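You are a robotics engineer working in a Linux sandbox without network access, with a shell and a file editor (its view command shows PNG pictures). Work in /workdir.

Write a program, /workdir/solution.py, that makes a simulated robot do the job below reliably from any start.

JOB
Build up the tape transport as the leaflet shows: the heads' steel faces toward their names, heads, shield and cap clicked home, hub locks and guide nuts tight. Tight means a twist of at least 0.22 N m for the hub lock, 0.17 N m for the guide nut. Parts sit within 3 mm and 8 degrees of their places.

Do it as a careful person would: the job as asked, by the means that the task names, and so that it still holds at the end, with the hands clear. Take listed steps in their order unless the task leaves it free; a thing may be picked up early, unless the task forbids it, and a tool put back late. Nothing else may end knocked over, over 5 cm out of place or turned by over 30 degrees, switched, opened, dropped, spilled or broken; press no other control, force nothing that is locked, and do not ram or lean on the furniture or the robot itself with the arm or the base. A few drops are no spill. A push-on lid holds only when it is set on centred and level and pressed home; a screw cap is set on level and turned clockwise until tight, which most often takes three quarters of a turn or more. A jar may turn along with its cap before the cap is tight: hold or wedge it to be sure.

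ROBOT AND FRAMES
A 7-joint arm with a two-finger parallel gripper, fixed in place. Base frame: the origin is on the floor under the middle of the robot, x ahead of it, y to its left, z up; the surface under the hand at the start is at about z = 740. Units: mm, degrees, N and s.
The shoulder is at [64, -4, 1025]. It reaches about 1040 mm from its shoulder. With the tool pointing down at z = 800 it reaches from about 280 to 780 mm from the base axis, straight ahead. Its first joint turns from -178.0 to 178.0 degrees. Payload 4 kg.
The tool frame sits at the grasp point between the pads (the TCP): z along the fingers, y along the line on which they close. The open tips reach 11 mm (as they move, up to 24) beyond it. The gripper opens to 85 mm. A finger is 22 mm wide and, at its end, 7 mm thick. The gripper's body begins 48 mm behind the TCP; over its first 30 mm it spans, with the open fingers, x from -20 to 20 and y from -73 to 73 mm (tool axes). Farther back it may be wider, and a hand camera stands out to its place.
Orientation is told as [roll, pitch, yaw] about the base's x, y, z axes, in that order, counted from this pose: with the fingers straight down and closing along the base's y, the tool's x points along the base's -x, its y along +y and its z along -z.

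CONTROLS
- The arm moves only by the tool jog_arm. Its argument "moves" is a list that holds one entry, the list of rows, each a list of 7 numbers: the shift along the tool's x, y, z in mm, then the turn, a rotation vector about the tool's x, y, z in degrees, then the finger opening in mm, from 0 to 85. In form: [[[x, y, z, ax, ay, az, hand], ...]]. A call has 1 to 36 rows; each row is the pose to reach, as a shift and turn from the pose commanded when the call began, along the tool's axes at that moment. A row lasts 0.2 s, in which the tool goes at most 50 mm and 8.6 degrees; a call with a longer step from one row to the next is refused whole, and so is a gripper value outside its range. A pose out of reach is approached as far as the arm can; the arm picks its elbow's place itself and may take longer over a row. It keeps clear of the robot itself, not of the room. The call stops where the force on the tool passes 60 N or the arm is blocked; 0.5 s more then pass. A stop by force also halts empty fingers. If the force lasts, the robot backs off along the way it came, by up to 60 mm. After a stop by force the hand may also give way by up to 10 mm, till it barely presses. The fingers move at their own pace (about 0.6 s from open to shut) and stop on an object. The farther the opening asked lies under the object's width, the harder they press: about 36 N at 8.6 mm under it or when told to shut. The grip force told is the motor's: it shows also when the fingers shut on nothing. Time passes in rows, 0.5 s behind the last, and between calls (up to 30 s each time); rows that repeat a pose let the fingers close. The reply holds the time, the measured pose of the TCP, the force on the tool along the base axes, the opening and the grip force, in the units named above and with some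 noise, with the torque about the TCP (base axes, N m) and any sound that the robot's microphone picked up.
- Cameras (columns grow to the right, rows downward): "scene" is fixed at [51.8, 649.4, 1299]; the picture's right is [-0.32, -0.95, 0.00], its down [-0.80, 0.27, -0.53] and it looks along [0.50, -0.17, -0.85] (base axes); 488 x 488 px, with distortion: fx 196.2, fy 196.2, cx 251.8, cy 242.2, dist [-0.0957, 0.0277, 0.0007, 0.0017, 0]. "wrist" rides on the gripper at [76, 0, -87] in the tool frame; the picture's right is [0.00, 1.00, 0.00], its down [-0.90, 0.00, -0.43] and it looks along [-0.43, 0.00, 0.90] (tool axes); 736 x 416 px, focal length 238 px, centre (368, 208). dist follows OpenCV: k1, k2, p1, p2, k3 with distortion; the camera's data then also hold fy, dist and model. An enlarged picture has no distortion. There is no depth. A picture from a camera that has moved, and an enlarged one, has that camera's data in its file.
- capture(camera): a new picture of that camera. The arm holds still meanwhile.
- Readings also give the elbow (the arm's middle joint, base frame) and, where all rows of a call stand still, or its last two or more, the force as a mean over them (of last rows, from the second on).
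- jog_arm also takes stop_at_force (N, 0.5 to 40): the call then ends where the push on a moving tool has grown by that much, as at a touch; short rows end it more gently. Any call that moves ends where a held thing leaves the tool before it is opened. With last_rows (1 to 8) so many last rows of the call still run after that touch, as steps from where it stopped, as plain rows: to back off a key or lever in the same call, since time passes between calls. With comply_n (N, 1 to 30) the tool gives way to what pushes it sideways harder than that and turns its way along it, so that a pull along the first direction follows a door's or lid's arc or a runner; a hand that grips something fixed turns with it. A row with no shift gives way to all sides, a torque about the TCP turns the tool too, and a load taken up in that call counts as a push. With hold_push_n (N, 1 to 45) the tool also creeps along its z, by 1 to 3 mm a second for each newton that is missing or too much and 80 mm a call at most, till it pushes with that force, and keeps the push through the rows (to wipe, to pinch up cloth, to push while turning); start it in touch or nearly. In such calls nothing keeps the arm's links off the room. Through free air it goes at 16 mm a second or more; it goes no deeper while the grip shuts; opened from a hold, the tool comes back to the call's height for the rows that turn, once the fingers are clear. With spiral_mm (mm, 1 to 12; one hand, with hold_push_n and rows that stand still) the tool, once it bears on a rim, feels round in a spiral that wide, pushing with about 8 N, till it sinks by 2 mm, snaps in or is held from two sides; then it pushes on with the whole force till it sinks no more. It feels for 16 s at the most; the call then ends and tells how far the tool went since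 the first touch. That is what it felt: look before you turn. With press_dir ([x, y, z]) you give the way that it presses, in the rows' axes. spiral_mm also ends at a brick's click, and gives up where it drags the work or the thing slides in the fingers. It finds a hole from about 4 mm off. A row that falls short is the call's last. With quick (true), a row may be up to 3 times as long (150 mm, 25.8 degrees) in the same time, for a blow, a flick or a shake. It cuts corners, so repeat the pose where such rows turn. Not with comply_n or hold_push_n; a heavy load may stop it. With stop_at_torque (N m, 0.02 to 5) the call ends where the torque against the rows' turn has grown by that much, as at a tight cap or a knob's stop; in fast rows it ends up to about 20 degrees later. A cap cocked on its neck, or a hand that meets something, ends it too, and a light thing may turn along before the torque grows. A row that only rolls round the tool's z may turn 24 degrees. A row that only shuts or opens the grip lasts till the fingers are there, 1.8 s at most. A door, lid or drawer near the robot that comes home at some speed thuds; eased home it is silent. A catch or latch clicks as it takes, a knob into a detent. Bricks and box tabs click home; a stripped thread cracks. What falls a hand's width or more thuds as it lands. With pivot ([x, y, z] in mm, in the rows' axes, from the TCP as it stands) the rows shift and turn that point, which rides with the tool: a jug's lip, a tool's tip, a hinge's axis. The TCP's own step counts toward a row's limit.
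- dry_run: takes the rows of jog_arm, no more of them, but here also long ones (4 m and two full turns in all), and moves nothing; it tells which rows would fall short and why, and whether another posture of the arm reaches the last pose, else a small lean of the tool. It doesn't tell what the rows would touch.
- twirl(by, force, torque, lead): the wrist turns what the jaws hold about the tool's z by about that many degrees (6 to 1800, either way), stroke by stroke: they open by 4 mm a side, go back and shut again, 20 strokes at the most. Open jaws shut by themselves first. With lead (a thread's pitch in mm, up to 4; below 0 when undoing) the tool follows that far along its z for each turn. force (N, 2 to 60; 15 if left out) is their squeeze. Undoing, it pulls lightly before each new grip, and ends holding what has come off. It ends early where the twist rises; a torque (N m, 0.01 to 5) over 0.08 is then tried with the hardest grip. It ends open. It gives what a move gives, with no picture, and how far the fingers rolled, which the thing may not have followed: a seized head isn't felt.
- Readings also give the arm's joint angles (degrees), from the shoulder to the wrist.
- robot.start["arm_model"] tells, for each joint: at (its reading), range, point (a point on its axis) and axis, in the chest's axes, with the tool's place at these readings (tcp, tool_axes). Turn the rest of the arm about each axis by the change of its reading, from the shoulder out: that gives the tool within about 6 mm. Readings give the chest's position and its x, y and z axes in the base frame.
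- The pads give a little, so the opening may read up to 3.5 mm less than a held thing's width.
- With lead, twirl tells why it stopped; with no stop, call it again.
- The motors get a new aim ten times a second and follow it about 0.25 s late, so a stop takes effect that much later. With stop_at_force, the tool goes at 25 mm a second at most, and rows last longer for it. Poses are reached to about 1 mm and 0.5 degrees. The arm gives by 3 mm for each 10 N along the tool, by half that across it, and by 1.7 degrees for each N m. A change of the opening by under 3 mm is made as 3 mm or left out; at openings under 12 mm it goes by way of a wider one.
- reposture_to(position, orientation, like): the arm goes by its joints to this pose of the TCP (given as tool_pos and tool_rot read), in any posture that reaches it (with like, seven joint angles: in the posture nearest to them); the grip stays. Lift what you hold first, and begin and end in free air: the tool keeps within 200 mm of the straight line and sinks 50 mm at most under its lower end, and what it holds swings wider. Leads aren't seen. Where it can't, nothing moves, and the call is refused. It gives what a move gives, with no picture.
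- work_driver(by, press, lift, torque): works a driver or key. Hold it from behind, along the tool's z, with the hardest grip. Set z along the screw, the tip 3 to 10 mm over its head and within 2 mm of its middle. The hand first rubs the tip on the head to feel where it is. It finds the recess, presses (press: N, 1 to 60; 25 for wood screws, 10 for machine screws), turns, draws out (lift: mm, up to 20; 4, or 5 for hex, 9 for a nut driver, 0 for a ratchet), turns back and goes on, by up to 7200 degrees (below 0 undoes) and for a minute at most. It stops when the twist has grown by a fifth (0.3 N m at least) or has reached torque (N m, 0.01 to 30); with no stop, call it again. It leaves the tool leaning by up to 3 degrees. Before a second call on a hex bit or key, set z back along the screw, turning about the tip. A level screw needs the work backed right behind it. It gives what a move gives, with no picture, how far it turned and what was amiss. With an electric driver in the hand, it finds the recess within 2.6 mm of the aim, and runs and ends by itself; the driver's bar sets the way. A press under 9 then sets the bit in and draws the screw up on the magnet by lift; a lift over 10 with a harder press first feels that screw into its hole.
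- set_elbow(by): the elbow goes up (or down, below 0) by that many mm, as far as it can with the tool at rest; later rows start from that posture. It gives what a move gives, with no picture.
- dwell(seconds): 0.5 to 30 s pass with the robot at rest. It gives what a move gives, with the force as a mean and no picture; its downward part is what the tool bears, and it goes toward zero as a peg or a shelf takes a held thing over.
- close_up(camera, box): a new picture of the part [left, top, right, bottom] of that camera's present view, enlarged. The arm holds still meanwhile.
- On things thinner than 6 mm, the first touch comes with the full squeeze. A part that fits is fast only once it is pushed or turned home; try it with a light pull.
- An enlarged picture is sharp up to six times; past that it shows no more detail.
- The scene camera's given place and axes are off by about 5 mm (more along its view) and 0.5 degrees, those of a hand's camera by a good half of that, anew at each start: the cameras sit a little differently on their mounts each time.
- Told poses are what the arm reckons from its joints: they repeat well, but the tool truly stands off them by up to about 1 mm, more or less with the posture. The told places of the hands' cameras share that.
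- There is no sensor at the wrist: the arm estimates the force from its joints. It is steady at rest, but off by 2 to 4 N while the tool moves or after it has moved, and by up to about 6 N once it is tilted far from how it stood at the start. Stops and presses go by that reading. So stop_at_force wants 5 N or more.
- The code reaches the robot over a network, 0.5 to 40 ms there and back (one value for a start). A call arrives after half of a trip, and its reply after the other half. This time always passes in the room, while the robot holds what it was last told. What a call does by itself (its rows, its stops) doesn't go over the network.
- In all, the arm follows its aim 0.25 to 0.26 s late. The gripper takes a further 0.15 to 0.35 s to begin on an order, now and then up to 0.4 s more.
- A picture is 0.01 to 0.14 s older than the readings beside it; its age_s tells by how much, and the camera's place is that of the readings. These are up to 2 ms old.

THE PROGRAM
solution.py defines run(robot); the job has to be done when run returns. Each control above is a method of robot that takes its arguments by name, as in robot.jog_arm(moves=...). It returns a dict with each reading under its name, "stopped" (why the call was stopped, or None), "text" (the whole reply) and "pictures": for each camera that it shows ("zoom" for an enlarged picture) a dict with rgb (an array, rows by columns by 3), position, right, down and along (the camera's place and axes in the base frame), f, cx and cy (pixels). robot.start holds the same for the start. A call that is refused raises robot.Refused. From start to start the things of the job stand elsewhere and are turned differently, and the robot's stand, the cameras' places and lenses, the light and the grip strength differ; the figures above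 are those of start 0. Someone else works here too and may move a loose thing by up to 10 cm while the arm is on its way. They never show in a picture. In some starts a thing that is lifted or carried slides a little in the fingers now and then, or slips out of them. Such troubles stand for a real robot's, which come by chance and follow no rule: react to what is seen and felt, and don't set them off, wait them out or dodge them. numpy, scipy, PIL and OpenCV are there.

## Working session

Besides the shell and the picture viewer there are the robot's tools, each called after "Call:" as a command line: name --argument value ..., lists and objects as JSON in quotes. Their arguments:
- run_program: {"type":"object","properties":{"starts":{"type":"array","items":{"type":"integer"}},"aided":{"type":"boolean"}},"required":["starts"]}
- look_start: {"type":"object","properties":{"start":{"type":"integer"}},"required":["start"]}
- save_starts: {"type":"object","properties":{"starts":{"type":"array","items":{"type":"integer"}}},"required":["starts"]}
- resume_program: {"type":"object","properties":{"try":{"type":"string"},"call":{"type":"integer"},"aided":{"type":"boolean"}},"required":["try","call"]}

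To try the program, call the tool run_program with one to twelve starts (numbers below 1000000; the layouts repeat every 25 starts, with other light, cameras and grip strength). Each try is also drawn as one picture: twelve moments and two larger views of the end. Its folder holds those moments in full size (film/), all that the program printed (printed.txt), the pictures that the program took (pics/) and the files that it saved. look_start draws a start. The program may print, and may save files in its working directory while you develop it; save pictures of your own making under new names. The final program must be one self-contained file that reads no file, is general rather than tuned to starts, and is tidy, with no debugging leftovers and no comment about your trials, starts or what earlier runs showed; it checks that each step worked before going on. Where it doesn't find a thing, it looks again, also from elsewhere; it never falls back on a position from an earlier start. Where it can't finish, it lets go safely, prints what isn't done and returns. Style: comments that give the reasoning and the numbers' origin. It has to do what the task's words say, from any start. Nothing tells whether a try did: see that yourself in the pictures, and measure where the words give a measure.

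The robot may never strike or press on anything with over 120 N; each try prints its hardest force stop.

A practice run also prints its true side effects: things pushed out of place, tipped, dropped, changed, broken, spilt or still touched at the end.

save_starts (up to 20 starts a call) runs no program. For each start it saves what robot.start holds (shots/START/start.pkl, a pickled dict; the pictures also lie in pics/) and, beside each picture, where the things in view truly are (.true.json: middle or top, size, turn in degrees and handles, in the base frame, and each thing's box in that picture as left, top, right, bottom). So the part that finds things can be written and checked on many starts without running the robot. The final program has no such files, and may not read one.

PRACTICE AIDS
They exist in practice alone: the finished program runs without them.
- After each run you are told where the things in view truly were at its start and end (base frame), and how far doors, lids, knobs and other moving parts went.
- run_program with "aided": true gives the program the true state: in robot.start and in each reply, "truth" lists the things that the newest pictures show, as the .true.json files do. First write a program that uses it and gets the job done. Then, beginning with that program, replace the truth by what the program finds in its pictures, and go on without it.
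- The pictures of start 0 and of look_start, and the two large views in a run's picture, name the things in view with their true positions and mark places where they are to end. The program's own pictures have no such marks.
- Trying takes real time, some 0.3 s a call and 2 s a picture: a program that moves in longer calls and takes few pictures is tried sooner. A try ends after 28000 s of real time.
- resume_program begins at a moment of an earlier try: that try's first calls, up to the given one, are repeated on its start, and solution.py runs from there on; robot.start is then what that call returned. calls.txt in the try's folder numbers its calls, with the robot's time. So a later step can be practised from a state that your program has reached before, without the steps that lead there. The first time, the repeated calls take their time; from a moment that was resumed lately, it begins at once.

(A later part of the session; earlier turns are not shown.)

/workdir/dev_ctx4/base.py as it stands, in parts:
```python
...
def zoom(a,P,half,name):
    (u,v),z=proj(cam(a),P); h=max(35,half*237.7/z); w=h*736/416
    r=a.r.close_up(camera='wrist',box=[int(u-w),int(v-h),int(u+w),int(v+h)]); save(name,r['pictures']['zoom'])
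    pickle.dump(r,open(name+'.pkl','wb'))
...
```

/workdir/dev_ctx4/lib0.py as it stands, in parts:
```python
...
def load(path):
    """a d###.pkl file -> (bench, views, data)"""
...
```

```bash
cd /workdir; sed -n 1570,1992p solution.py
```

```text
# ---- The work --------------------------------------------------------------------------------------------------------

class Finder(Planner):
    """Keeps track of the things: looks at them from close by, and searches for those that have moved."""

    def loose(self, kind=None):
        return [thing for thing in self.things if thing.kind.grips and thing is not self.held
                and kind in (None, thing.kind) and not (thing.seat and thing.seat.base is DECK)]

    def lose(self, thing):
        self.things.remove(thing)
        self.dropped.add(thing.kind)
        self.held = None

    def look_around(self, point, half, without=None, distance=190, earlier=()):
        """Two enlarged pictures of a point, from directions well apart, also from those of earlier ones."""
        turns = [hanging(outward(point), lean, roll) for lean in (-15, 0, 15, 30, 45) for roll in range(-135, 136, 45)]
        tools = np.array([self.stance(R, point, distance + more) for more in (0, 80) for R in turns])
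        eyes, rolls = (tools @ self.camera)[:, :3, 3], self.arm.kin.joints(tools)[:, 6]
        sights = unit(eyes - point)
        costs = self.arm.kin.strain(tools) + np.repeat((0, 1.5), len(turns)) + ((1 - sights[:, 2]) / 0.25) ** 2
        costs[~self.relief(margin=10).clears(tools, self.outline(85), 20)] = np.inf
        for shape, pose in self.covers(without):
            costs += 6 * shape.hides(apply(inv(pose), point), apply(inv(pose), eyes))
        views = []
        for _ in range(2):
            again = sum(10 * np.exp((sights @ unit(view.pose[:3, 3] - point) - 1) / 0.09)
                        for view in (*earlier, *views))
            best = np.argmin(costs + again + np.abs(rolls - self.arm.reply["joint angles"][6]) / 150)
            if np.isinf(costs[best]):
                raise Setback("a place could not be looked at")
            self.travel(tools[best], None if self.held else 85)
            views.append(self.picture(point, half))
        return views

    def review(self, views, without=None):
        """Corrects the poses of the loose things that two of these pictures show, and forgets those that are gone."""
        for thing in self.loose():
            covers, points = self.covers(thing), apply(thing.pose, thing.shape.points[::10])
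            showing = [view for view in views if view.sees(points, covers).mean() > 0.8]
            if thing is not without and not thing.seat and len(showing) > 1:
                pose = settle(thing.shape, thing.pose, showing, covers, reach=4)
                score = judge(thing.kind, pose, showing, covers)
                if score > 0.8 * thing.kind.sure:
                    thing.pose = self.rested(thing.shape, pose)
                elif score < 0.4 * thing.kind.sure:
                    self.things.remove(thing)

    def rank(self, thing, views):
        """The ways in which a part may lie at its place, as (score, pose), best first; flat ones are favoured."""
        kind, shape, covers = thing.kind, thing.shape, self.covers(thing)
        starts = [guess for footing in self.footings(kind, thing.middle, thing)
                  for guess in guesses(kind, views, footing, 16, covers, 4 if kind.round else 10)]
        free = [settle(shape, guess, views, covers) for guess in (thing.pose, *starts)]
        ranked = [(0.85 * judge(kind, pose, views, covers), pose) for pose in free]
        for pose in [self.rested(shape, pose) for pose in free] + [self.rested(shape, pose, 15) for pose in free[:2]]:
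            pose = fit_pose(shape, pose, views, (2, 1.2, 0.6), covers, (pose, np.eye(4), RESTING))
            ranked.append((judge(kind, pose, views, covers), pose))
        return sorted(ranked, key=lambda found: -found[0])

    def inspect(self, thing):
        """Finds a loose part's pose from close by, from more and more sides until no other pose comes near it."""
        kind, views = thing.kind, []
        for _ in range(3):
            views += self.look_around(thing.middle, thing.shape.size + 60, thing, earlier=views)
            self.review(views[-2:], thing)
            (score, pose), *others = self.rank(thing, views)
            same = pose @ kind.alike
            rival = max((other for other, T in others if min(apart(T, U)[1] for U in same) > 25), default=0)
            if score < 0.5 * kind.sure or score > max(1.25 * rival, 0.85 * kind.sure):
                break
        twins = [other for other in self.things if other.kind is kind and other is not thing]
        if score < 0.7 * kind.sure or any(map(Thing(kind, pose).overlaps, twins)):
            self.things.remove(thing)
            self.mistaken.append(thing)
            raise Setback(f"the {kind.name} is not where it was", None if thing.doubtful else thing.middle)
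        if thing.sided and pose[:3, 2] @ thing.pose[:3, 2] < 0:
            pose = pose @ kind.alike[-1]
        thing.pose, thing.score, thing.doubtful = pose, score, False

    def search(self, place=None):
        """Looks for the things whose places are not known: round a place, or over the whole table."""
        if place is None:
            views, earlier = self.overview(self.vantage)[0], self.first_views
        else:
            views, earlier = self.look_around(self.ground(place), 190, distance=300), None
        self.review(views)
        self.take_stock(views, earlier)

    def choose(self, seat):
        """The loose part of the right kind that lies nearest to its seat; those that gave trouble come last.

        One that fell onto the deck comes first, as it may lie in the others' way.
        """
        if not self.loose(seat.kind) or (self.lacking(seat.kind) and seat.kind in self.dropped):
            self.search()
        ring = [(-250, 0), (250, 0), (0, -150), (0, 170), (-380, -120), (380, -120),
                (-420, 140), (420, 140), (-560, 0), (560, 0)]
        for place in apply(self.mat.pose, [(x, y, 0) for x, y in ring]):
            if not self.loose(seat.kind) and np.hypot(*place[:2]) < 1000:
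                self.search(place)
        if not self.loose(seat.kind):
            self.mistaken.clear()
            raise Setback(f"no {seat.kind.name} was found", weight=5)
        return min(self.loose(seat.kind), key=lambda thing: np.linalg.norm(thing.middle - self.seat_pose(seat)[:3, 3])
                   + 1000 * sum(np.linalg.norm(thing.middle - T[:3, 3]) < 45 for T in self.snags)
                   - 5000 * (thing.middle[2] > DECK_TOP - 4))

    def locate(self, base, views, guess=None):
        """Measures where the deck or the rack stands, and tells whether that worked; what sits on it goes along."""
        covers, guess = self.covers(base), base.pose if guess is None else guess
        slides = (0,) if base is self.deck else range(-18, 19, 6)       # the rack's long edges fit anywhere along it
        poses = [fit_pose(base.shape, T, views, (3, 2, 1.2, 0.8, 0.5), covers, (T, T, STANDING))
                 for T in (guess @ shift(x) for x in slides)]
        fits = [(edge_support(base.shape, T, views, covers, least=0.03), T) for T in poses]
        score, pose = max(fits, key=lambda found: found[0])
        if score > 0.4:
            for thing in self.things:
                if thing.seat and thing.seat.base is base.kind:
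                    thing.pose = pose @ inv(base.pose) @ thing.pose
            base.pose = pose
        return score > 0.4

    def find_again(self, base):
        """Looks for the deck or the rack from high above."""
        views = self.look_around(base.middle, base.shape.size + 80, base, distance=340)
        if not self.locate(base, views):
            _, guess = identify(base.kind, views, np.r_[base.middle[:2], MAT_TOP], 120)[0]
            if not self.locate(base, views, guess):
                raise Setback(f"the {base.kind.name} was not found")

    def height_on(self, thing, seat):
        """How far above its seat the camera finds a part."""
        home, covers, found = self.seat_pose(seat), self.covers(thing), []
        views = self.look_around(thing.middle, 1.5 * thing.shape.size + 30, thing)
        for height in np.arange(0, seat.depth + 3, 3):
            guess = home @ shift(z=height)
            pose = fit_pose(thing.shape, guess, views, (2, 1.2, 0.7), covers, (guess, guess, SEATED))
            found.append((edge_support(thing.shape, pose, views, covers, slack=0.7), pose))
        score, pose = max(found, key=lambda item: item[0])
        x, y, height = apply(inv(home), pose[:3, 3])
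        if not thing.fast and (score < 0.45 or math.hypot(x, y) > 3.5):       # about 0.75 if it is there, 0.2 if not
            thing.seat = None          # it most likely lies close by, and is looked for there first
            self.dropped.add(thing.kind)
            raise Setback(f"the {thing.kind.name} is not on its seat")
        thing.pose = home @ shift(z=height * (height > 1.5))
        return height


class Fitter(Finder):
    """Takes the parts and fits them, and checks each step by camera and by feel."""

    thickness = 0.0        # the opening read with the part in the hand

    def slipped(self):
        return self.arm.width < self.thickness - 4

    def close_in(self, T, axis):
        """Friction leaves the tool about 0.4 mm beside its aim; where it is more, a nudge takes that out."""
        arm = self.arm
        if not arm.follow(line(arm.aim, T, 12) + [T]):
            raise Setback("the hand was stopped on its way down", T[:3, 3])
        for _ in range(3):
            miss = T[:3, 3] - arm.pose[:3, 3]
            if np.linalg.norm(np.cross(miss, axis)) < 0.5:
                break
            aim = frame(p=0.7 * miss) @ arm.aim
            arm.follow([along(axis, 2, aim), aim, aim])

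    def descend(self, tool):
        """Brings the open fingers down round a part, feeling for anything in their way."""
        arm = self.arm
        for force in (8, 12):          # the second try rules out a stop by the force reading's own drift
            if arm.pose[2, 3] < tool[2, 3] + 23 or arm.move(shift(z=22) @ tool, 10, stop_at_force=force):
                arm.move(frame(p=(tool - arm.pose)[:3, 3]) @ arm.aim, 2.5, stop_at_force=force)
            if apart(arm.pose, tool)[0] < 2.5:
                return
        self.snags.append(tool)
        raise Setback("the fingers met something", tool[:3, 3])

    def pick(self, thing, start, grasp, thickness, opening):
        """Takes a part after a last look from just above it, as it may have been moved meanwhile."""
        arm, covers, name = self.arm, self.covers(thing), thing.kind.name
        self.travel(shift(z=40) @ start @ grasp, opening)
        view = self.picture(thing.middle, 1.8 * thing.shape.size + 8)
        pose = fit_pose(thing.shape, start, [view], (2.5, 1.5, 0.9, 0.5), covers, (start, np.eye(4), RESTING))
        score = judge(thing.kind, pose, [view], covers)
        if score < 0.45 * thing.score or apart(pose, start)[0] > 3.5:
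            self.snags.append(start @ grasp)
            raise Setback(f"the {name} has moved")
        tool = frame(p=(pose - start)[:3, 3]) @ start @ grasp
        self.descend(tool)
        arm.grip(max(thickness - 9, 0))        # the hardest grip
        if not -3.5 < arm.width - thickness < 2:       # the pads give by up to 3.5 mm
            arm.grip(opening)
            self.snags.append(tool)
            raise Setback(f"the {name} did not lie right between the fingers")
        x, _, z = apply(inv(arm.pose), tool[:3, 3])
        self.held, self.hold, self.thickness, thing.seat = thing, shift(x=x, z=z) @ inv(grasp), arm.width, None
        arm.clicked, self.taken = False, None
        aside = frame(p=self.way_out(thing) + UP) @ arm.aim
        arm.follow(line(arm.aim, aside, 3) + line(aside, shift(z=24) @ aside, 6))

    def check_hold(self, view):
        """Measures how the part lies between the pads, which fix all but its slide and turn along them."""
        thing, tool, covers = self.held, self.arm.pose, self.covers()
        known, _ = tool @ self.hold, view.covers.pop()
        middle = frame(p=apply(self.hold, thing.shape.middle))

        def fitted(guess, spreads):
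            pose = fit_pose(thing.shape, guess, [view], (2.5, 1.5, 0.9, 0.5), covers, (guess, tool, spreads))
            return edge_support(thing.shape, pose, [view], covers), pose

        score, pose = fitted(known, GRIPPED)
        fits = [(score + 0.08, pose)]
        if score < 0.55 or apart(pose, known)[0] > 2.5:
            fits += [fitted(tool @ middle @ frame(turn(Y, pitch), (x, 0, 0)) @ inv(middle) @ self.hold, SLID)
                     for x in range(-9, 10, 3) for pitch in (-24, -12, 0, 12, 24)]
        if thing.kind in HEADS:
            fits.append(fitted(known @ frame(turn(UP, 180), (0, -2, 0)), GRIPPED))       # face and back mistaken
        score, pose = max(fits, key=lambda found: found[0])
        self.hold = inv(tool) @ pose
        view.covers.append((thing.shape, pose))

    def line_up(self, base, local, depth):
        """Brings the held part over its place on a base, measures both, and gives the tool's pose for that place."""
        arm = self.arm
        height = max(depth + 12, 62 - local[2, 3]) if base is self.deck else depth + 12       # the posts are 52 mm high
        for found in (base is self.mat, True):
            hover = along(base.pose[:3, 2], height, base.pose @ local @ inv(self.hold))
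            if not self.slipped():
                self.travel(hover, least_rise=max(0, hover[2, 3] - arm.aim[2, 3]))
            if self.slipped():
                raise Setback(f"the {self.held.kind.name} slipped out")
            view = self.picture(apply(arm.pose @ self.hold, self.held.shape.middle), 1.8 * self.held.shape.size + 10)
            self.check_hold(view)
            place = apply(base.pose, local[:3, 3])
            if base is self.mat or self.locate(base, [view, self.picture(place, 190)]) or found:
                return base.pose @ local @ inv(self.hold)
            self.find_again(base)

    def put(self, pose, seat):
        """Lowers the held part to a pose on a seat or on the mat, and lets go."""
        arm, thing, base = self.arm, self.held, self.base_of(seat) if seat else self.mat
        local = inv(base.pose) @ pose
        depth = seat.mouth - local[2, 3] if seat else 0

        def left():
            return axis @ (arm.pose - tool)[:3, 3]

        def on_rim():
            return seat and not arm.clicked and not self.slipped() and left() > depth - seat.entry

        for blind in (False, True, True):
            tool, axis = self.line_up(base, local, depth), base.pose[:3, 2]
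            near = along(axis, depth + 4, tool)
            room = self.relief(margin=0).clears(near[None], hand_points(round(arm.width)), 0)[0]
            if apart(arm.pose, near)[1] > 30 or not room:
                raise Setback(f"the {thing.kind.name} has turned in the fingers")
            self.close_in(near, axis)
            for force in (7, 11):          # the force reading is off by up to 4 N in motion, 6 N with a leaning tool
                if left() > 1.5 and not self.slipped():
                    arm.move(along(axis, -left() - 1.5, arm.aim), 1.3, stop_at_force=force)
            if not seat and left() > 4 and self.taken is None:       # stopped at a second spot too, it just hangs low
                self.taken = pose[:3, 3]
                raise Setback("something lies on the chosen spot", self.taken)
            if blind and on_rim():
                arm.feel(-axis, 16 if seat.click else 8)
            # Held by one end, a part would turn in the fingers; it is pushed home once it has been let go.
            centred = np.linalg.norm(np.cross((arm.pose - tool)[:3, 3], axis)) < 4.5 and abs(self.hold[0, 3]) < 40
            if seat and seat.click and centred and not self.slipped() and (blind or not on_rim()):
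                arm.push(-axis, 36)        # push fits take up to 30 N
            if not on_rim():
                return self.let_go(seat)
        raise Setback(f"the {thing.kind.name} would not go onto its seat")

    def let_go(self, seat):
        arm, thing = self.arm, self.held
        thing.pose = self.seat_pose(seat) if seat else self.rested(thing.shape, arm.pose @ self.hold)
        thing.seat, thing.fast, self.held = seat, arm.clicked and seat is not None and seat.click, None
        arm.grip(self.thickness + 8)
        arm.move(shift(z=30 + (seat.depth if seat else 0)) @ arm.aim, 10)

    def set_down(self):
        """Lays the held part on an open spot of the mat, the way it hangs in the hand."""
        thing = self.held
        goal = self.mat_goal(thing, spins(UP, range(0, 360, 30)) @ (self.arm.pose @ self.hold)[:3, :3])
        for gap in (0, 4, 10, 20):        # the fingertips may stand out below it
            lifted = Goal(shift(z=gap) @ goal.poses, goal.costs)
            put = self.landing(self.relief(thing), lifted, inv(self.hold), self.thickness, 99)
            if put is not None:
                return self.put(*put[1:])
        raise Setback(f"no spot was found for the {thing.kind.name}")

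    def nudge(self, thing):
        """Moves a part that the fingers can't get round, and leaves it to be looked for again."""
        arm, (start, stroke) = self.arm, self.plan_nudge(thing, 35)
        self.travel(shift(z=40) @ start, 0)
        self.snags.append(start)
        arm.move(shift(z=2) @ start, 2.5, stop_at_force=7)
        arm.move(shift(z=-2) @ arm.aim)          # on the part's top, 2 mm of the arm's give press with 7 N
        arm.move(frame(p=stroke) @ arm.aim, 4, stop_at_force=15)
        self.lose(thing)
        raise Setback(f"the {thing.kind.name} had to be pushed free", thing.middle + stroke)

    def bring(self, seat):
        """Gets a part onto its seat, by way of the mat or the rack where it has to be taken anew."""
        for _ in range(4):
            thing = self.choose(seat)
            if thing.seat:
                self.height_on(thing, thing.seat)
            else:
                self.inspect(thing)
            taking, putting = self.plan(thing, seat) or self.nudge(thing)
            self.pick(thing, *taking)
            self.put(*putting)
            if thing.seat is seat:
                return thing
        raise Setback(f"the {seat.kind.name} could not be turned the right way")

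    def straddle(self, thing, seat, tips, opening):
        """Brings the fingertips to a height over a seat, with the tool along its post."""
        local = seat.pose @ shift(z=tips + reach_of(opening)) @ frame(spins(UP, range(0, 360, 15)) @ FLIP)
        tools = self.deck.pose @ local
        best = self.cheapest(self.relief(thing, margin=1), tools, self.effort(tools, 25), [opening])
        if best is None:
            raise Setback(f"there is no room for the hand at the {thing.kind.name}")
        self.travel(shift(z=35) @ tools[best], opening)
        self.locate(self.deck, [self.picture(thing.middle, 190)])
        self.descend(self.deck.pose @ local[best])

    def screw(self, thing, seat, height):
        """Turns a part down its thread until the twist rises.

        A call gives it two turns or more; the locks need just over three, the nuts six.
        """
        self.straddle(thing, seat, height + 3.5, thing.kind.grips[0][3] + 12)
        for _ in range(3):
            stopped = self.arm.note(self.robot.twirl(by=1800, force=20, torque=seat.torque, lead=seat.pitch))["stopped"]
            if stopped:
                break
        thing.fast = "torque" in (stopped or "")
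        self.arm.move(shift(z=35) @ self.arm.aim, 10)

    def push_home(self, thing, seat, height):
        """Pushes on a part's top with the fingertips, to both sides of its post; tells whether it is home then."""
        arm, home, top = self.arm, self.seat_pose(seat), thing.shape.points[:, 2].max()
        self.straddle(thing, seat, height + top + 5, 12)
        arm.clicked = False
        arm.push(-home[:3, 2], 36 if seat.click else 12)
        left = apply(inv(home) @ arm.pose, reach_of(12) * UP)[2] - top
        thing.fast = arm.clicked if seat.click else left < 1.5
        arm.move(shift(z=30 + seat.depth) @ arm.aim, 10)
        return thing.fast

    def fit(self, seat):
        """One step of the leaflet: done when the camera, the click or the twist says so."""
        thing = next((thing for thing in self.things if thing.seat is seat), None) or self.bring(seat)
        for doubt in (2.5, 2.5, 4):        # the camera may be 2 mm out; a second stop by torque outweighs that
            height = self.height_on(thing, seat)
            if seat.torque:
                if thing.fast and height < doubt:
                    return
                self.screw(thing, seat, height)
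                # A thread holds its part 4 to 6 mm up at first. One that turns freely down on its seat has not caught.
                if not thing.fast and height < 1.7:
                    thing.pose, thing.sided, thing.seat = thing.pose @ thing.kind.alike[-1], True, None
                    raise Setback(f"the {thing.kind.name} has to be turned over")
            elif thing.fast or (height < 1.5 and not seat.click) or self.push_home(thing, seat, height):
                return
        if not seat.torque:
            thing.seat = None          # it is taken off and put on anew
        raise Setback(f"the {thing.kind.name} did not go home", thing.middle)

    def recover(self, place):
        """Gets the hand free after a setback, and looks at the place where it happened."""
        arm = self.arm
        if self.held and self.slipped():
            thing, place = self.held, apply(arm.pose @ self.hold, self.held.shape.middle)
            seat = next(seat for seat in STEPS if not any(other.seat is seat for other in self.things))
            if seat.kind is thing.kind and np.hypot(*apply(inv(self.seat_pose(seat)), place)[:2]) < 8:
                return self.let_go(seat)         # it may have dropped onto its post
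            self.lose(thing)
        arm.move(arm.raised(arm.aim, 30), 10)
        if place is not None and self.deck:
            self.search(place)
        if self.held:
            self.set_down()

    def persist(self, step, *args):
        """Begins a step again after each setback, up to 20 times; tells whether it got done."""
        place, setbacks = None, 0
        while setbacks < 20:
            try:
                if setbacks:
                    self.recover(place)
                step(*args)
                self.dropped, self.snags = set(filter(self.lacking, self.dropped)), []
                return True
            except (Setback, self.robot.Refused, np.linalg.LinAlgError) as trouble:
                print("Setback:", trouble)
                place = getattr(trouble, "place", None)
                setbacks += getattr(trouble, "weight", 1)
        return False

    def withdraw(self):
        """Puts down whatever is still in the hand, and lifts the hand clear."""
        arm = self.arm
        if self.held and not self.persist(self.recover, None):
            arm.move(shift(z=MAT_TOP - arm.aim[2, 3]) @ arm.aim, 3, stop_at_force=8)       # on whatever is below
            arm.grip(self.thickness + 8)
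        arm.move(arm.raised(arm.aim, max(1020 - arm.aim[2, 3], 1)))


def run(robot):
    """Follows the leaflet as far as it can: a later part would hem in the seat of one that was left out."""
    fitter, steps = Fitter(robot), list(STEPS)
    if fitter.persist(fitter.survey):
        while steps and fitter.persist(fitter.fit, steps[0]):
            steps.pop(0)
    fitter.withdraw()
    print("Not fitted: " + ", ".join(seat.kind.name for seat in steps) if steps else "All parts are fitted.")
```

```bash
cd /workdir; cat dev/mont.py
```

```text
import pickle,cv2,numpy as np,json
ims=[]
for s in range(20):
    d=pickle.load(open(f'shots/{s}/start.pkl','rb'))
    t=json.load(open(f'shots/{s}/pics/000_scene.true.json'))
    dk=[x for x in t['things'] if x['name']=='transport deck']
    sc=d['pictures']['scene'];w=d['pictures']['wrist']
    print(s,d['tool_pos'],d['tool_rot'],dk[0]['centre'] if dk else None,dk[0]['yaw'] if dk else None,np.round(sc['position']),sc['f'],w['f'],w['rgb'].shape, sorted(set(x['name'] for x in t['things'])) if s<2 else '')
    ims.append(sc['rgb'])
for k in range(2):
    m=np.vstack([np.hstack(ims[k*10+i*4:k*10+i*4+4]) for i in range(2)])
    cv2.imwrite(f'view/scenes{k}.png',m[:,:,::-1])
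```

```bash
cd /workdir; ls shots; python3 -c "
import json
for s in (14,4,6):
    t=json.load(open(f'shots/{s}/pics/000_scene.true.json'))
    print([x for x in t['things'] if x['name']=='transport deck'])
"; sed -n 625,645p solution.py; grep -n twirl runs/059_start114/calls.txt
```

```text
0
1
10
11
12
13
14
15
16
17
18
19
2
3
4
5
6
7
8
9
[{'name': 'transport deck', 'centre': [334.0, -349.0, 794.0], 'size': [360.0, 250.0, 92.0], 'yaw': -135.0, 'tilt': 0, 'foot_top_z': [748.0, 840.0], 'box': [182, 198, 250, 289]}]
[{'name': 'transport deck', 'centre': [495.0, 340.0, 794.0], 'size': [360.0, 250.0, 92.0], 'yaw': -45.0, 'tilt': 0, 'foot_top_z': [748.0, 840.0], 'box': [138, 140, 296, 290]}]
[{'name': 'transport deck', 'centre': [495.0, 269.0, 794.0], 'size': [360.0, 250.0, 92.0], 'yaw': -45.0, 'tilt': 0, 'foot_top_z': [748.0, 840.0], 'box': [234, 207, 323, 306]}]
                g += J.T @ (weight * offset)
        step = np.linalg.solve(H, g).reshape(-1, 6)
        pose, mount, slack = pose @ twist(step[0]), mount @ twist(step[1]), slack + step[2:]
    return pose, mount


# ---- The parts, the hand and the leaflet's steps ---------------------------------------------------------------------

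# All sizes were measured with the wrist camera. Outlines lie a little inside the chamfered edges.
TABLE_TOP, MAT_TOP, DECK_TOP = 740.0, 748.0, 788.3
TABLE_FRONT = -200         # the table's near edge, from the middle of the mat

# The deck's frame lies on its top, x along the long side, the heads' names toward -y.
SPINDLES = [(-100, 66), (100, 66)]
GUIDES = [(-148, -50), (148, -50)]
SOCKETS = [(-52, -30), (-10, -30), (32, -30)]
SHIELD_POSTS = [(-80, -30), (60, -30)]
PIN = (82, -94)
SLOTS = [(-60, 0), (0, 0), (60, 0)]


154:154 403.0 s twirl
155:155 430.5 s twirl
191:191 556.5 s twirl
192:192 583.2 s twirl
548:548 1335.5 s twirl
549:549 1407.4 s twirl
550:550 1448.5 s twirl
590:590 1582.9 s twirl
591:591 1655.1 s twirl
592:592 1696.3 s twirl
```

```bash
cd /workdir; cat > dev/headcheck.py <<'EOF'
"""Montage of the heads just before the shield goes on: headcheck.py out run_dir..."""
import sys,glob,json,os,re,cv2,numpy as np
def deck_of(run):
    s=int(run.split('start')[-1])%25
    t=json.load(open(f'shots/{s}/pics/000_scene.true.json'))
    d=[x for x in t['things'] if x['name']=='transport deck'][0]
    return np.array(d['centre'][:2]+[788.3]),d['yaw']
def proj(c,P):
    d=P-np.array(c['position']); z=d@np.array(c['along'])
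    return np.c_[c['cx']+c['f']*(d@np.array(c['right']))/z,c['cy']+c['f']*(d@np.array(c['down']))/z]
tiles=[]
for run in sys.argv[2:]:
    p,yaw=deck_of(run); a=np.radians(yaw); R=np.array([[np.cos(a),-np.sin(a),0],[np.sin(a),np.cos(a),0],[0,0,1]])
    tw=[int(l.split()[0]) for l in open(run+'/calls.txt') if 'twirl' in l]
    xs,ys=np.meshgrid(np.arange(-85,65,.25),np.arange(0,-85,-.25))
    G=np.c_[xs.ravel(),ys.ravel(),np.full(xs.size,29.6)]@R.T+p
    best=[]
    for f in sorted(glob.glob(run+'/pics/*_zoom.json'),key=lambda f:int(os.path.basename(f).split('_')[0])):
        c=json.load(open(f)); im=cv2.imread(f[:-4]+'png')
        tops=proj(c,np.array([[x,-28,29.6] for x in (-52,-10,32)])@R.T+p)
        if not((tops>15).all() and (tops[:,0]<im.shape[1]-15).all() and (tops[:,1]<im.shape[0]-15).all()): continue
        col=[im[int(v)-2:int(v)+3,int(u)-2:int(u)+3].reshape(-1,3).mean(0) for u,v in tops]
        red=col[1][2]>1.35*col[1][1]; green=col[2][1]>1.25*col[2][2] and col[2][1]>col[2][0]
        if red and green:
            dist=np.linalg.norm(np.array(c['position'])-(R@[-10,-30,20]+p))
            side=(R.T@(np.array(c['position'])-p))[1]
            best.append((c['f']/dist,f,c,im,side))
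    if not best: print(run,'none'); continue
    _,f,c,im,side=max(best[-4:],key=lambda b:b[0])
    uv=proj(c,G).astype(np.float32).reshape(*xs.shape,2)
    t=cv2.remap(im,uv[...,0],uv[...,1],cv2.INTER_LINEAR)
    t=np.clip(t*(200/np.percentile(t,97)),0,255).astype(np.uint8)
    cv2.putText(t,run.split('_')[-1],(5,22),0,.8,(0,255,255),2)
    print(run,os.path.basename(f),len(best),round(side))
    tiles.append(cv2.resize(t,None,fx=.75,fy=.75,interpolation=cv2.INTER_AREA))
while len(tiles)%3: tiles.append(np.zeros_like(tiles[0]))
cv2.imwrite(sys.argv[1],np.vstack([np.hstack(tiles[i:i+3]) for i in range(0,len(tiles),3)]))
EOF
python3 dev/headcheck.py view/heads059.png runs/059_start*
```

```text
runs/059_start104 none
runs/059_start106 none
runs/059_start107 none
runs/059_start109 none
runs/059_start110 025_zoom.json 1 145
runs/059_start111 none
runs/059_start112 none
runs/059_start113 none
runs/059_start114 noneTraceback (most recent call last):
  File "/workdir/dev/headcheck.py", line 13, in <module>
    p,yaw=deck_of(run); a=np.radians(yaw); R=np.array([[np.cos(a),-np.sin(a),0],[np.sin(a),np.cos(a),0],[0,0,1]])
          ~~~~~~~^^^^^
  File "/workdir/dev/headcheck.py", line 5, in deck_of
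    t=json.load(open(f'shots/{s}/pics/000_scene.true.json'))
                ~~~~^^^^^^^^^^^^^^^^^^^^^^^^^^^^^^^^^^^^^^^
FileNotFoundError: [Errno 2] No such file or directory: 'shots/20/pics/000_scene.true.json'
```

```bash
cd /workdir; ls runs/059_start114/pics | tr '\n' ' ' | head -c 2500; echo; sed -n 1218,1240p solution.py; python3 -c "
import cv2,glob
for f in sorted(glob.glob('runs/059_start114/pics/*zoom.png'))[60:70]: print(f,cv2.imread(f).shape)"
```

```text
000_scene.json 000_scene.png 000_wrist.json 000_wrist.png 001_scene.json 001_scene.png 004_zoom.json 004_zoom.png 006_zoom.json 006_zoom.png 009_zoom.json 009_zoom.png 010_wrist.json 010_wrist.png 012_zoom.json 012_zoom.png 015_zoom.json 015_zoom.png 017_zoom.json 017_zoom.png 022_zoom.json 022_zoom.png 025_zoom.json 025_zoom.png 027_zoom.json 027_zoom.png 030_zoom.json 030_zoom.png 035_zoom.json 035_zoom.png 037_zoom.json 037_zoom.png 040_zoom.json 040_zoom.png 042_zoom.json 042_zoom.png 046_zoom.json 046_zoom.png 053_zoom.json 053_zoom.png 054_zoom.json 054_zoom.png 065_zoom.json 065_zoom.png 067_zoom.json 067_zoom.png 070_zoom.json 070_zoom.png 074_zoom.json 074_zoom.png 077_zoom.json 077_zoom.png 084_zoom.json 084_zoom.png 085_zoom.json 085_zoom.png 095_zoom.json 095_zoom.png 098_zoom.json 098_zoom.png 100_zoom.json 100_zoom.png 103_zoom.json 103_zoom.png 105_zoom.json 105_zoom.png 112_zoom.json 112_zoom.png 113_zoom.json 113_zoom.png 122_zoom.json 122_zoom.png 124_zoom.json 124_zoom.png 127_zoom.json 127_zoom.png 129_zoom.json 129_zoom.png 131_zoom.json 131_zoom.png 140_zoom.json 140_zoom.png 141_zoom.json 141_zoom.png 149_zoom.json 149_zoom.png 151_zoom.json 151_zoom.png 154_zoom.json 154_zoom.png 156_zoom.json 156_zoom.png 158_zoom.json 158_zoom.png 165_zoom.json 165_zoom.png 166_zoom.json 166_zoom.png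 174_zoom.json 174_zoom.png 176_zoom.json 176_zoom.png 178_zoom.json 178_zoom.png 187_zoom.json 187_zoom.png 189_zoom.json 189_zoom.png 191_zoom.json 191_zoom.png 195_zoom.json 195_zoom.png 198_zoom.json 198_zoom.png 204_zoom.json 204_zoom.png 205_zoom.json 205_zoom.png 214_zoom.json 214_zoom.png 217_zoom.json 217_zoom.png 219_zoom.json 219_zoom.png 230_zoom.json 230_zoom.png 232_zoom.json 232_zoom.png 234_zoom.json 234_zoom.png 236_zoom.json 236_zoom.png 238_zoom.json 238_zoom.png 245_zoom.json 245_zoom.png 254_zoom.json 254_zoom.png 256_zoom.json 256_zoom.png 261_zoom.json 261_zoom.png 267_zoom.json 267_zoom.png 268_zoom.json 268_zoom.png 273_zoom.json 273_zoom.png 275_zoom.json 275_zoom.png 278_zoom.json 278_zoom.png 280_zoom.json 280_zoom.png 283_zoom.json 283_zoom.png 291_zoom.json 291_zoom.png 292_zoom.json 292_zoom.png 304_zoom.json 304_zoom.png 306_zoom.json 306_zoom.png 308_zoom.json 308_zoom.png 313_zoom.json 313_zoom.png 315_zoom.json 315_zoom.png 321_zoom.json 321_zoom.png 328_zoom.json 328_zoom.png 331_zoom.json 331_zoom.png 335_zoom.json 335_zoom.png 341_zoom.json 341_zoom.png 342_zoom.json 342_zoom.png 354_zoom.json 354_zoom.png 358_zoom
    def picture(self, point=None, half=None):
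        """A picture from the wrist: the whole view, or enlarged to `half` mm to each side of a point."""
        if point is None:
            shot = self.robot.capture(camera="wrist")["pictures"]["wrist"]
        else:
            local = apply(inv(self.arm.pose @ self.camera @ self.mount), point)
            size = np.array(self.lens.rgb.shape[1::-1])
            side = size / size[0] * np.clip(half * self.lens.f / max(local[2], 1), size[0] / 12, size[0] / 2)
            middle = np.clip(local[:2] / max(local[2], 1) * self.lens.f + self.lens.centre, side, size - side)
            box = [round(v) for v in (*(middle - side), *(middle + side))]
            shot = self.robot.close_up(camera="wrist", box=box)["pictures"]["zoom"]
        view = View(shot, self.mount, self.white)
        # The camera's told place strays from the tool's by half a millimetre with the posture, and
        # moves go by the tool's. The picture's axes are told more finely, though.
        self.arm.pose = frame(view.told[:3, :3] @ self.camera[:3, :3].T, self.arm.pose[:3, 3])
        view.told = self.arm.pose @ self.camera
        view.pose = view.told @ self.mount
        view.covers = [(hand_shape(round(self.arm.width)), self.arm.pose)]
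        if self.held:
            view.covers.append((self.held.shape, self.arm.pose @ self.hold))
        return view

    def stance(self, R, point, distance):
runs/059_start114/pics/234_zoom.png (416, 736, 3)
runs/059_start114/pics/236_zoom.png (416, 736, 3)
runs/059_start114/pics/238_zoom.png (416, 736, 3)
runs/059_start114/pics/245_zoom.png (416, 736, 3)
runs/059_start114/pics/254_zoom.png (416, 736, 3)
runs/059_start114/pics/256_zoom.png (416, 736, 3)
runs/059_start114/pics/261_zoom.png (416, 736, 3)
runs/059_start114/pics/267_zoom.png (416, 736, 3)
runs/059_start114/pics/268_zoom.png (416, 736, 3)
runs/059_start114/pics/273_zoom.png (416, 736, 3)
```

```bash
cd /workdir; cat > dev/headcheck.py <<'EOF'
"""The last close-ups aimed at the play head's seat before the shield goes on: headcheck.py out run_dir[:x,y,yaw]..."""
import sys,glob,json,os,cv2,numpy as np
def deck_of(run):
    if ':' in run:
        x,y,yaw=map(float,run.split(':')[1].split(',')); return np.array([x,y,788.3]),yaw
    s=int(run.split('start')[-1])%25
    t=json.load(open(f'shots/{s}/pics/000_scene.true.json'))
    d=[x for x in t['things'] if x['name']=='transport deck'][0]
    return np.array(d['centre'][:2]+[788.3]),d['yaw']
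def proj(c,P):
    d=P-np.array(c['position']); z=d@np.array(c['along'])
    return np.c_[c['cx']+c['f']*(d@np.array(c['right']))/z,c['cy']+c['f']*(d@np.array(c['down']))/z]
tiles=[]
for arg in sys.argv[2:]:
    run=arg.split(':')[0]
    p,yaw=deck_of(arg); a=np.radians(yaw); R=np.array([[np.cos(a),-np.sin(a),0],[np.sin(a),np.cos(a),0],[0,0,1]])
    hits=[]
    for f in sorted(glob.glob(run+'/pics/*_zoom.json'),key=lambda f:int(os.path.basename(f).split('_')[0])):
        c=json.load(open(f))
        u,v=proj(c,np.array([[32,-29,15.]])@R.T+p)[0]
        if abs(u-368)<35 and abs(v-208)<35 and c['f']>600: hits.append(f)
    print(run,[os.path.basename(h)[:3] for h in hits])
    for f in hits[-2:]:
        t=cv2.imread(f[:-4]+'png'); t=np.clip(t*(215/np.percentile(t,98)),0,255).astype(np.uint8)
        cv2.putText(t,run.split('_')[-1],(5,36),0,1.3,(0,255,255),3)
        tiles.append(cv2.resize(t,None,fx=.52,fy=.52,interpolation=cv2.INTER_AREA))
while len(tiles)%4: tiles.append(np.zeros_like(tiles[0]))
cv2.imwrite(sys.argv[1],np.vstack([np.hstack(tiles[i:i+4]) for i in range(0,len(tiles),4)]))
EOF
python3 dev/headcheck.py view/heads059.png runs/059_start1[01]*; python3 - <<'EOF'
import json
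c=json.load(open('/workdir/runs/059_start120/pics/015_zoom.json')) if __import__('os').path.exists('/workdir/runs/059_start120/pics/015_zoom.json') else None
print(c)
EOF
```

```text
runs/059_start104 ['463', '468']
runs/059_start106 ['445', '447']
runs/059_start107 ['349', '351']
runs/059_start109 ['415', '417']
runs/059_start110 ['373', '375']
runs/059_start111 ['405', '407']
runs/059_start112 ['363', '370', '495', '497']
runs/059_start113 ['356', '358']
runs/059_start114 ['389', '391']
{'position': [520.5, 67.6, 1168.2], 'right': [0.7075, -0.7068, -0.0001], 'down': [-0.6746, -0.6753, 0.2983], 'along': [-0.2109, -0.211, -0.9545], 'f': 475.4, 'cx': 328.0, 'cy': 344.0, 'age_s': 0.045}
```

View /workdir/view/heads059.png

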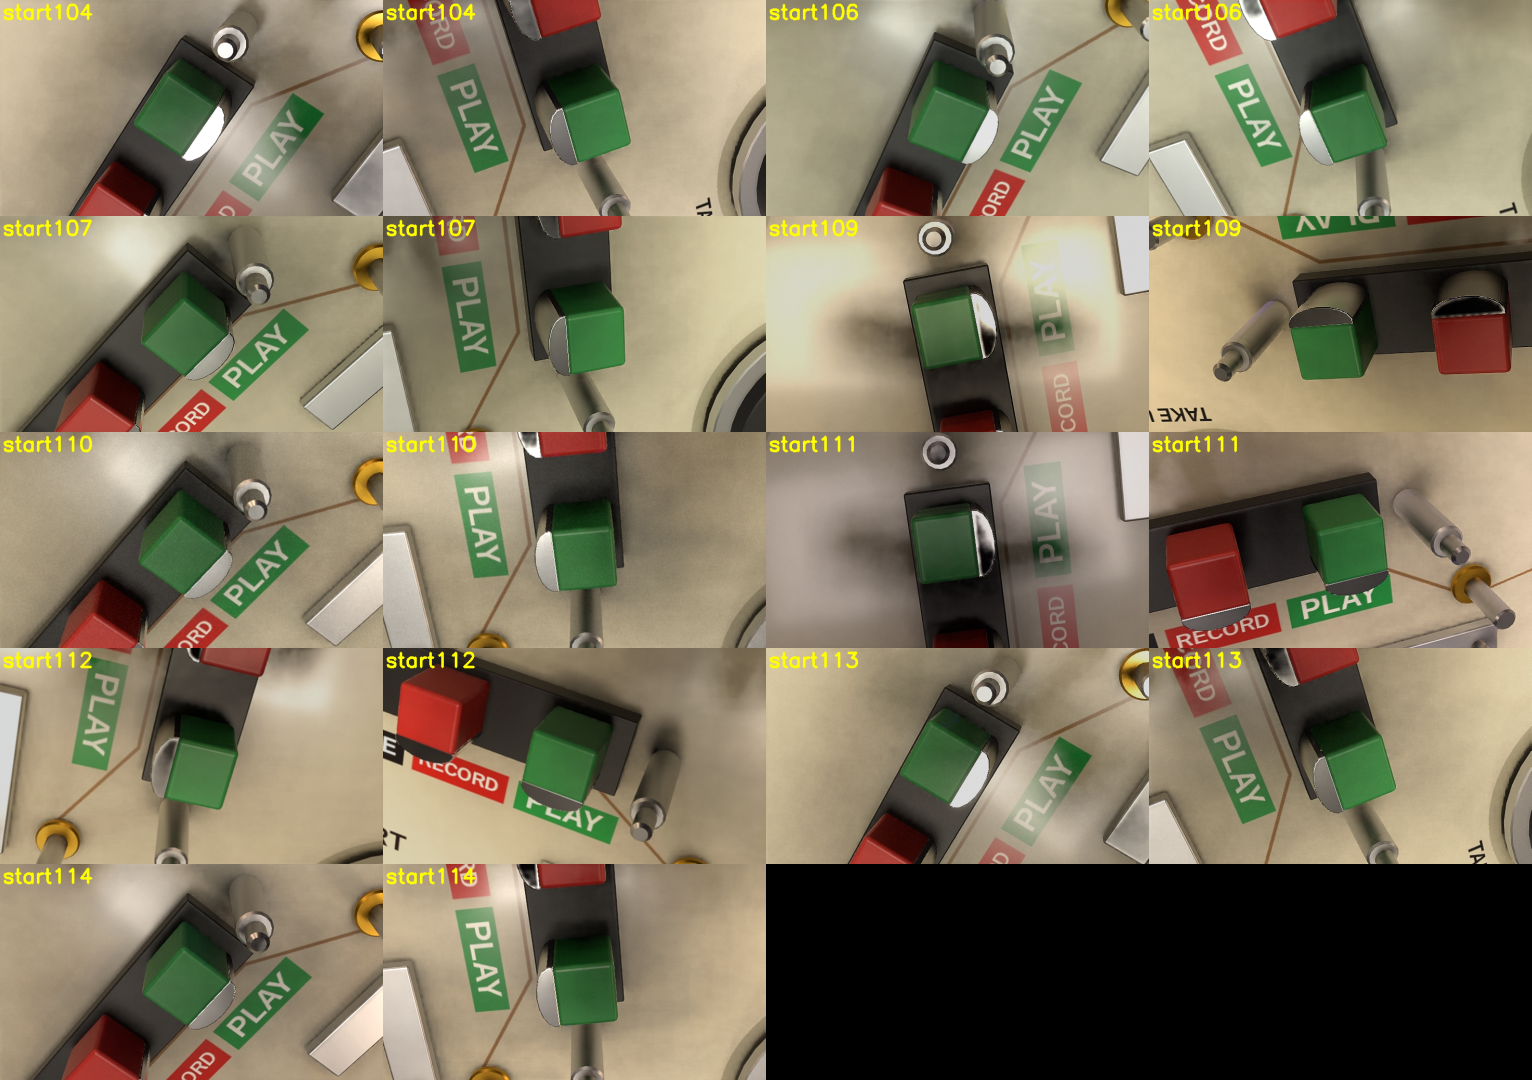

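```bash
cd /workdir; python3 - <<'EOF'
s=open('dev/headcheck.py').read()
s=s.replace("[[32,-29,15.]]","[[float(os.environ.get('SX',32)),-29,15.]]")
open('dev/headcheck.py','w').write(s)
EOF
SX=-10 python3 dev/headcheck.py view/heads059r.png runs/059_start1[01]*; SX=-52 python3 dev/headcheck.py view/heads059e.png runs/059_start1[01]*
```

```text
runs/059_start104 ['405', '409']
runs/059_start106 ['360', '364']
runs/059_start107 ['304', '306']
runs/059_start109 ['341', '343', '402']
runs/059_start110 ['345', '347']
runs/059_start111 ['346']
runs/059_start112 ['297', '384', '386']
runs/059_start113 ['291', '303', '307']
runs/059_start114 ['354', '358']
runs/059_start104 ['355', '359']
runs/059_start106 ['301', '305']
runs/059_start107 ['276', '279', '339']
runs/059_start109 ['294', '296']
runs/059_start110 ['285', '290']
runs/059_start111 ['281', '283', '392']
runs/059_start112 ['310', '312']
runs/059_start113 ['274', '276']
runs/059_start114 ['273', '275', '278', '280', '304', '306']
```

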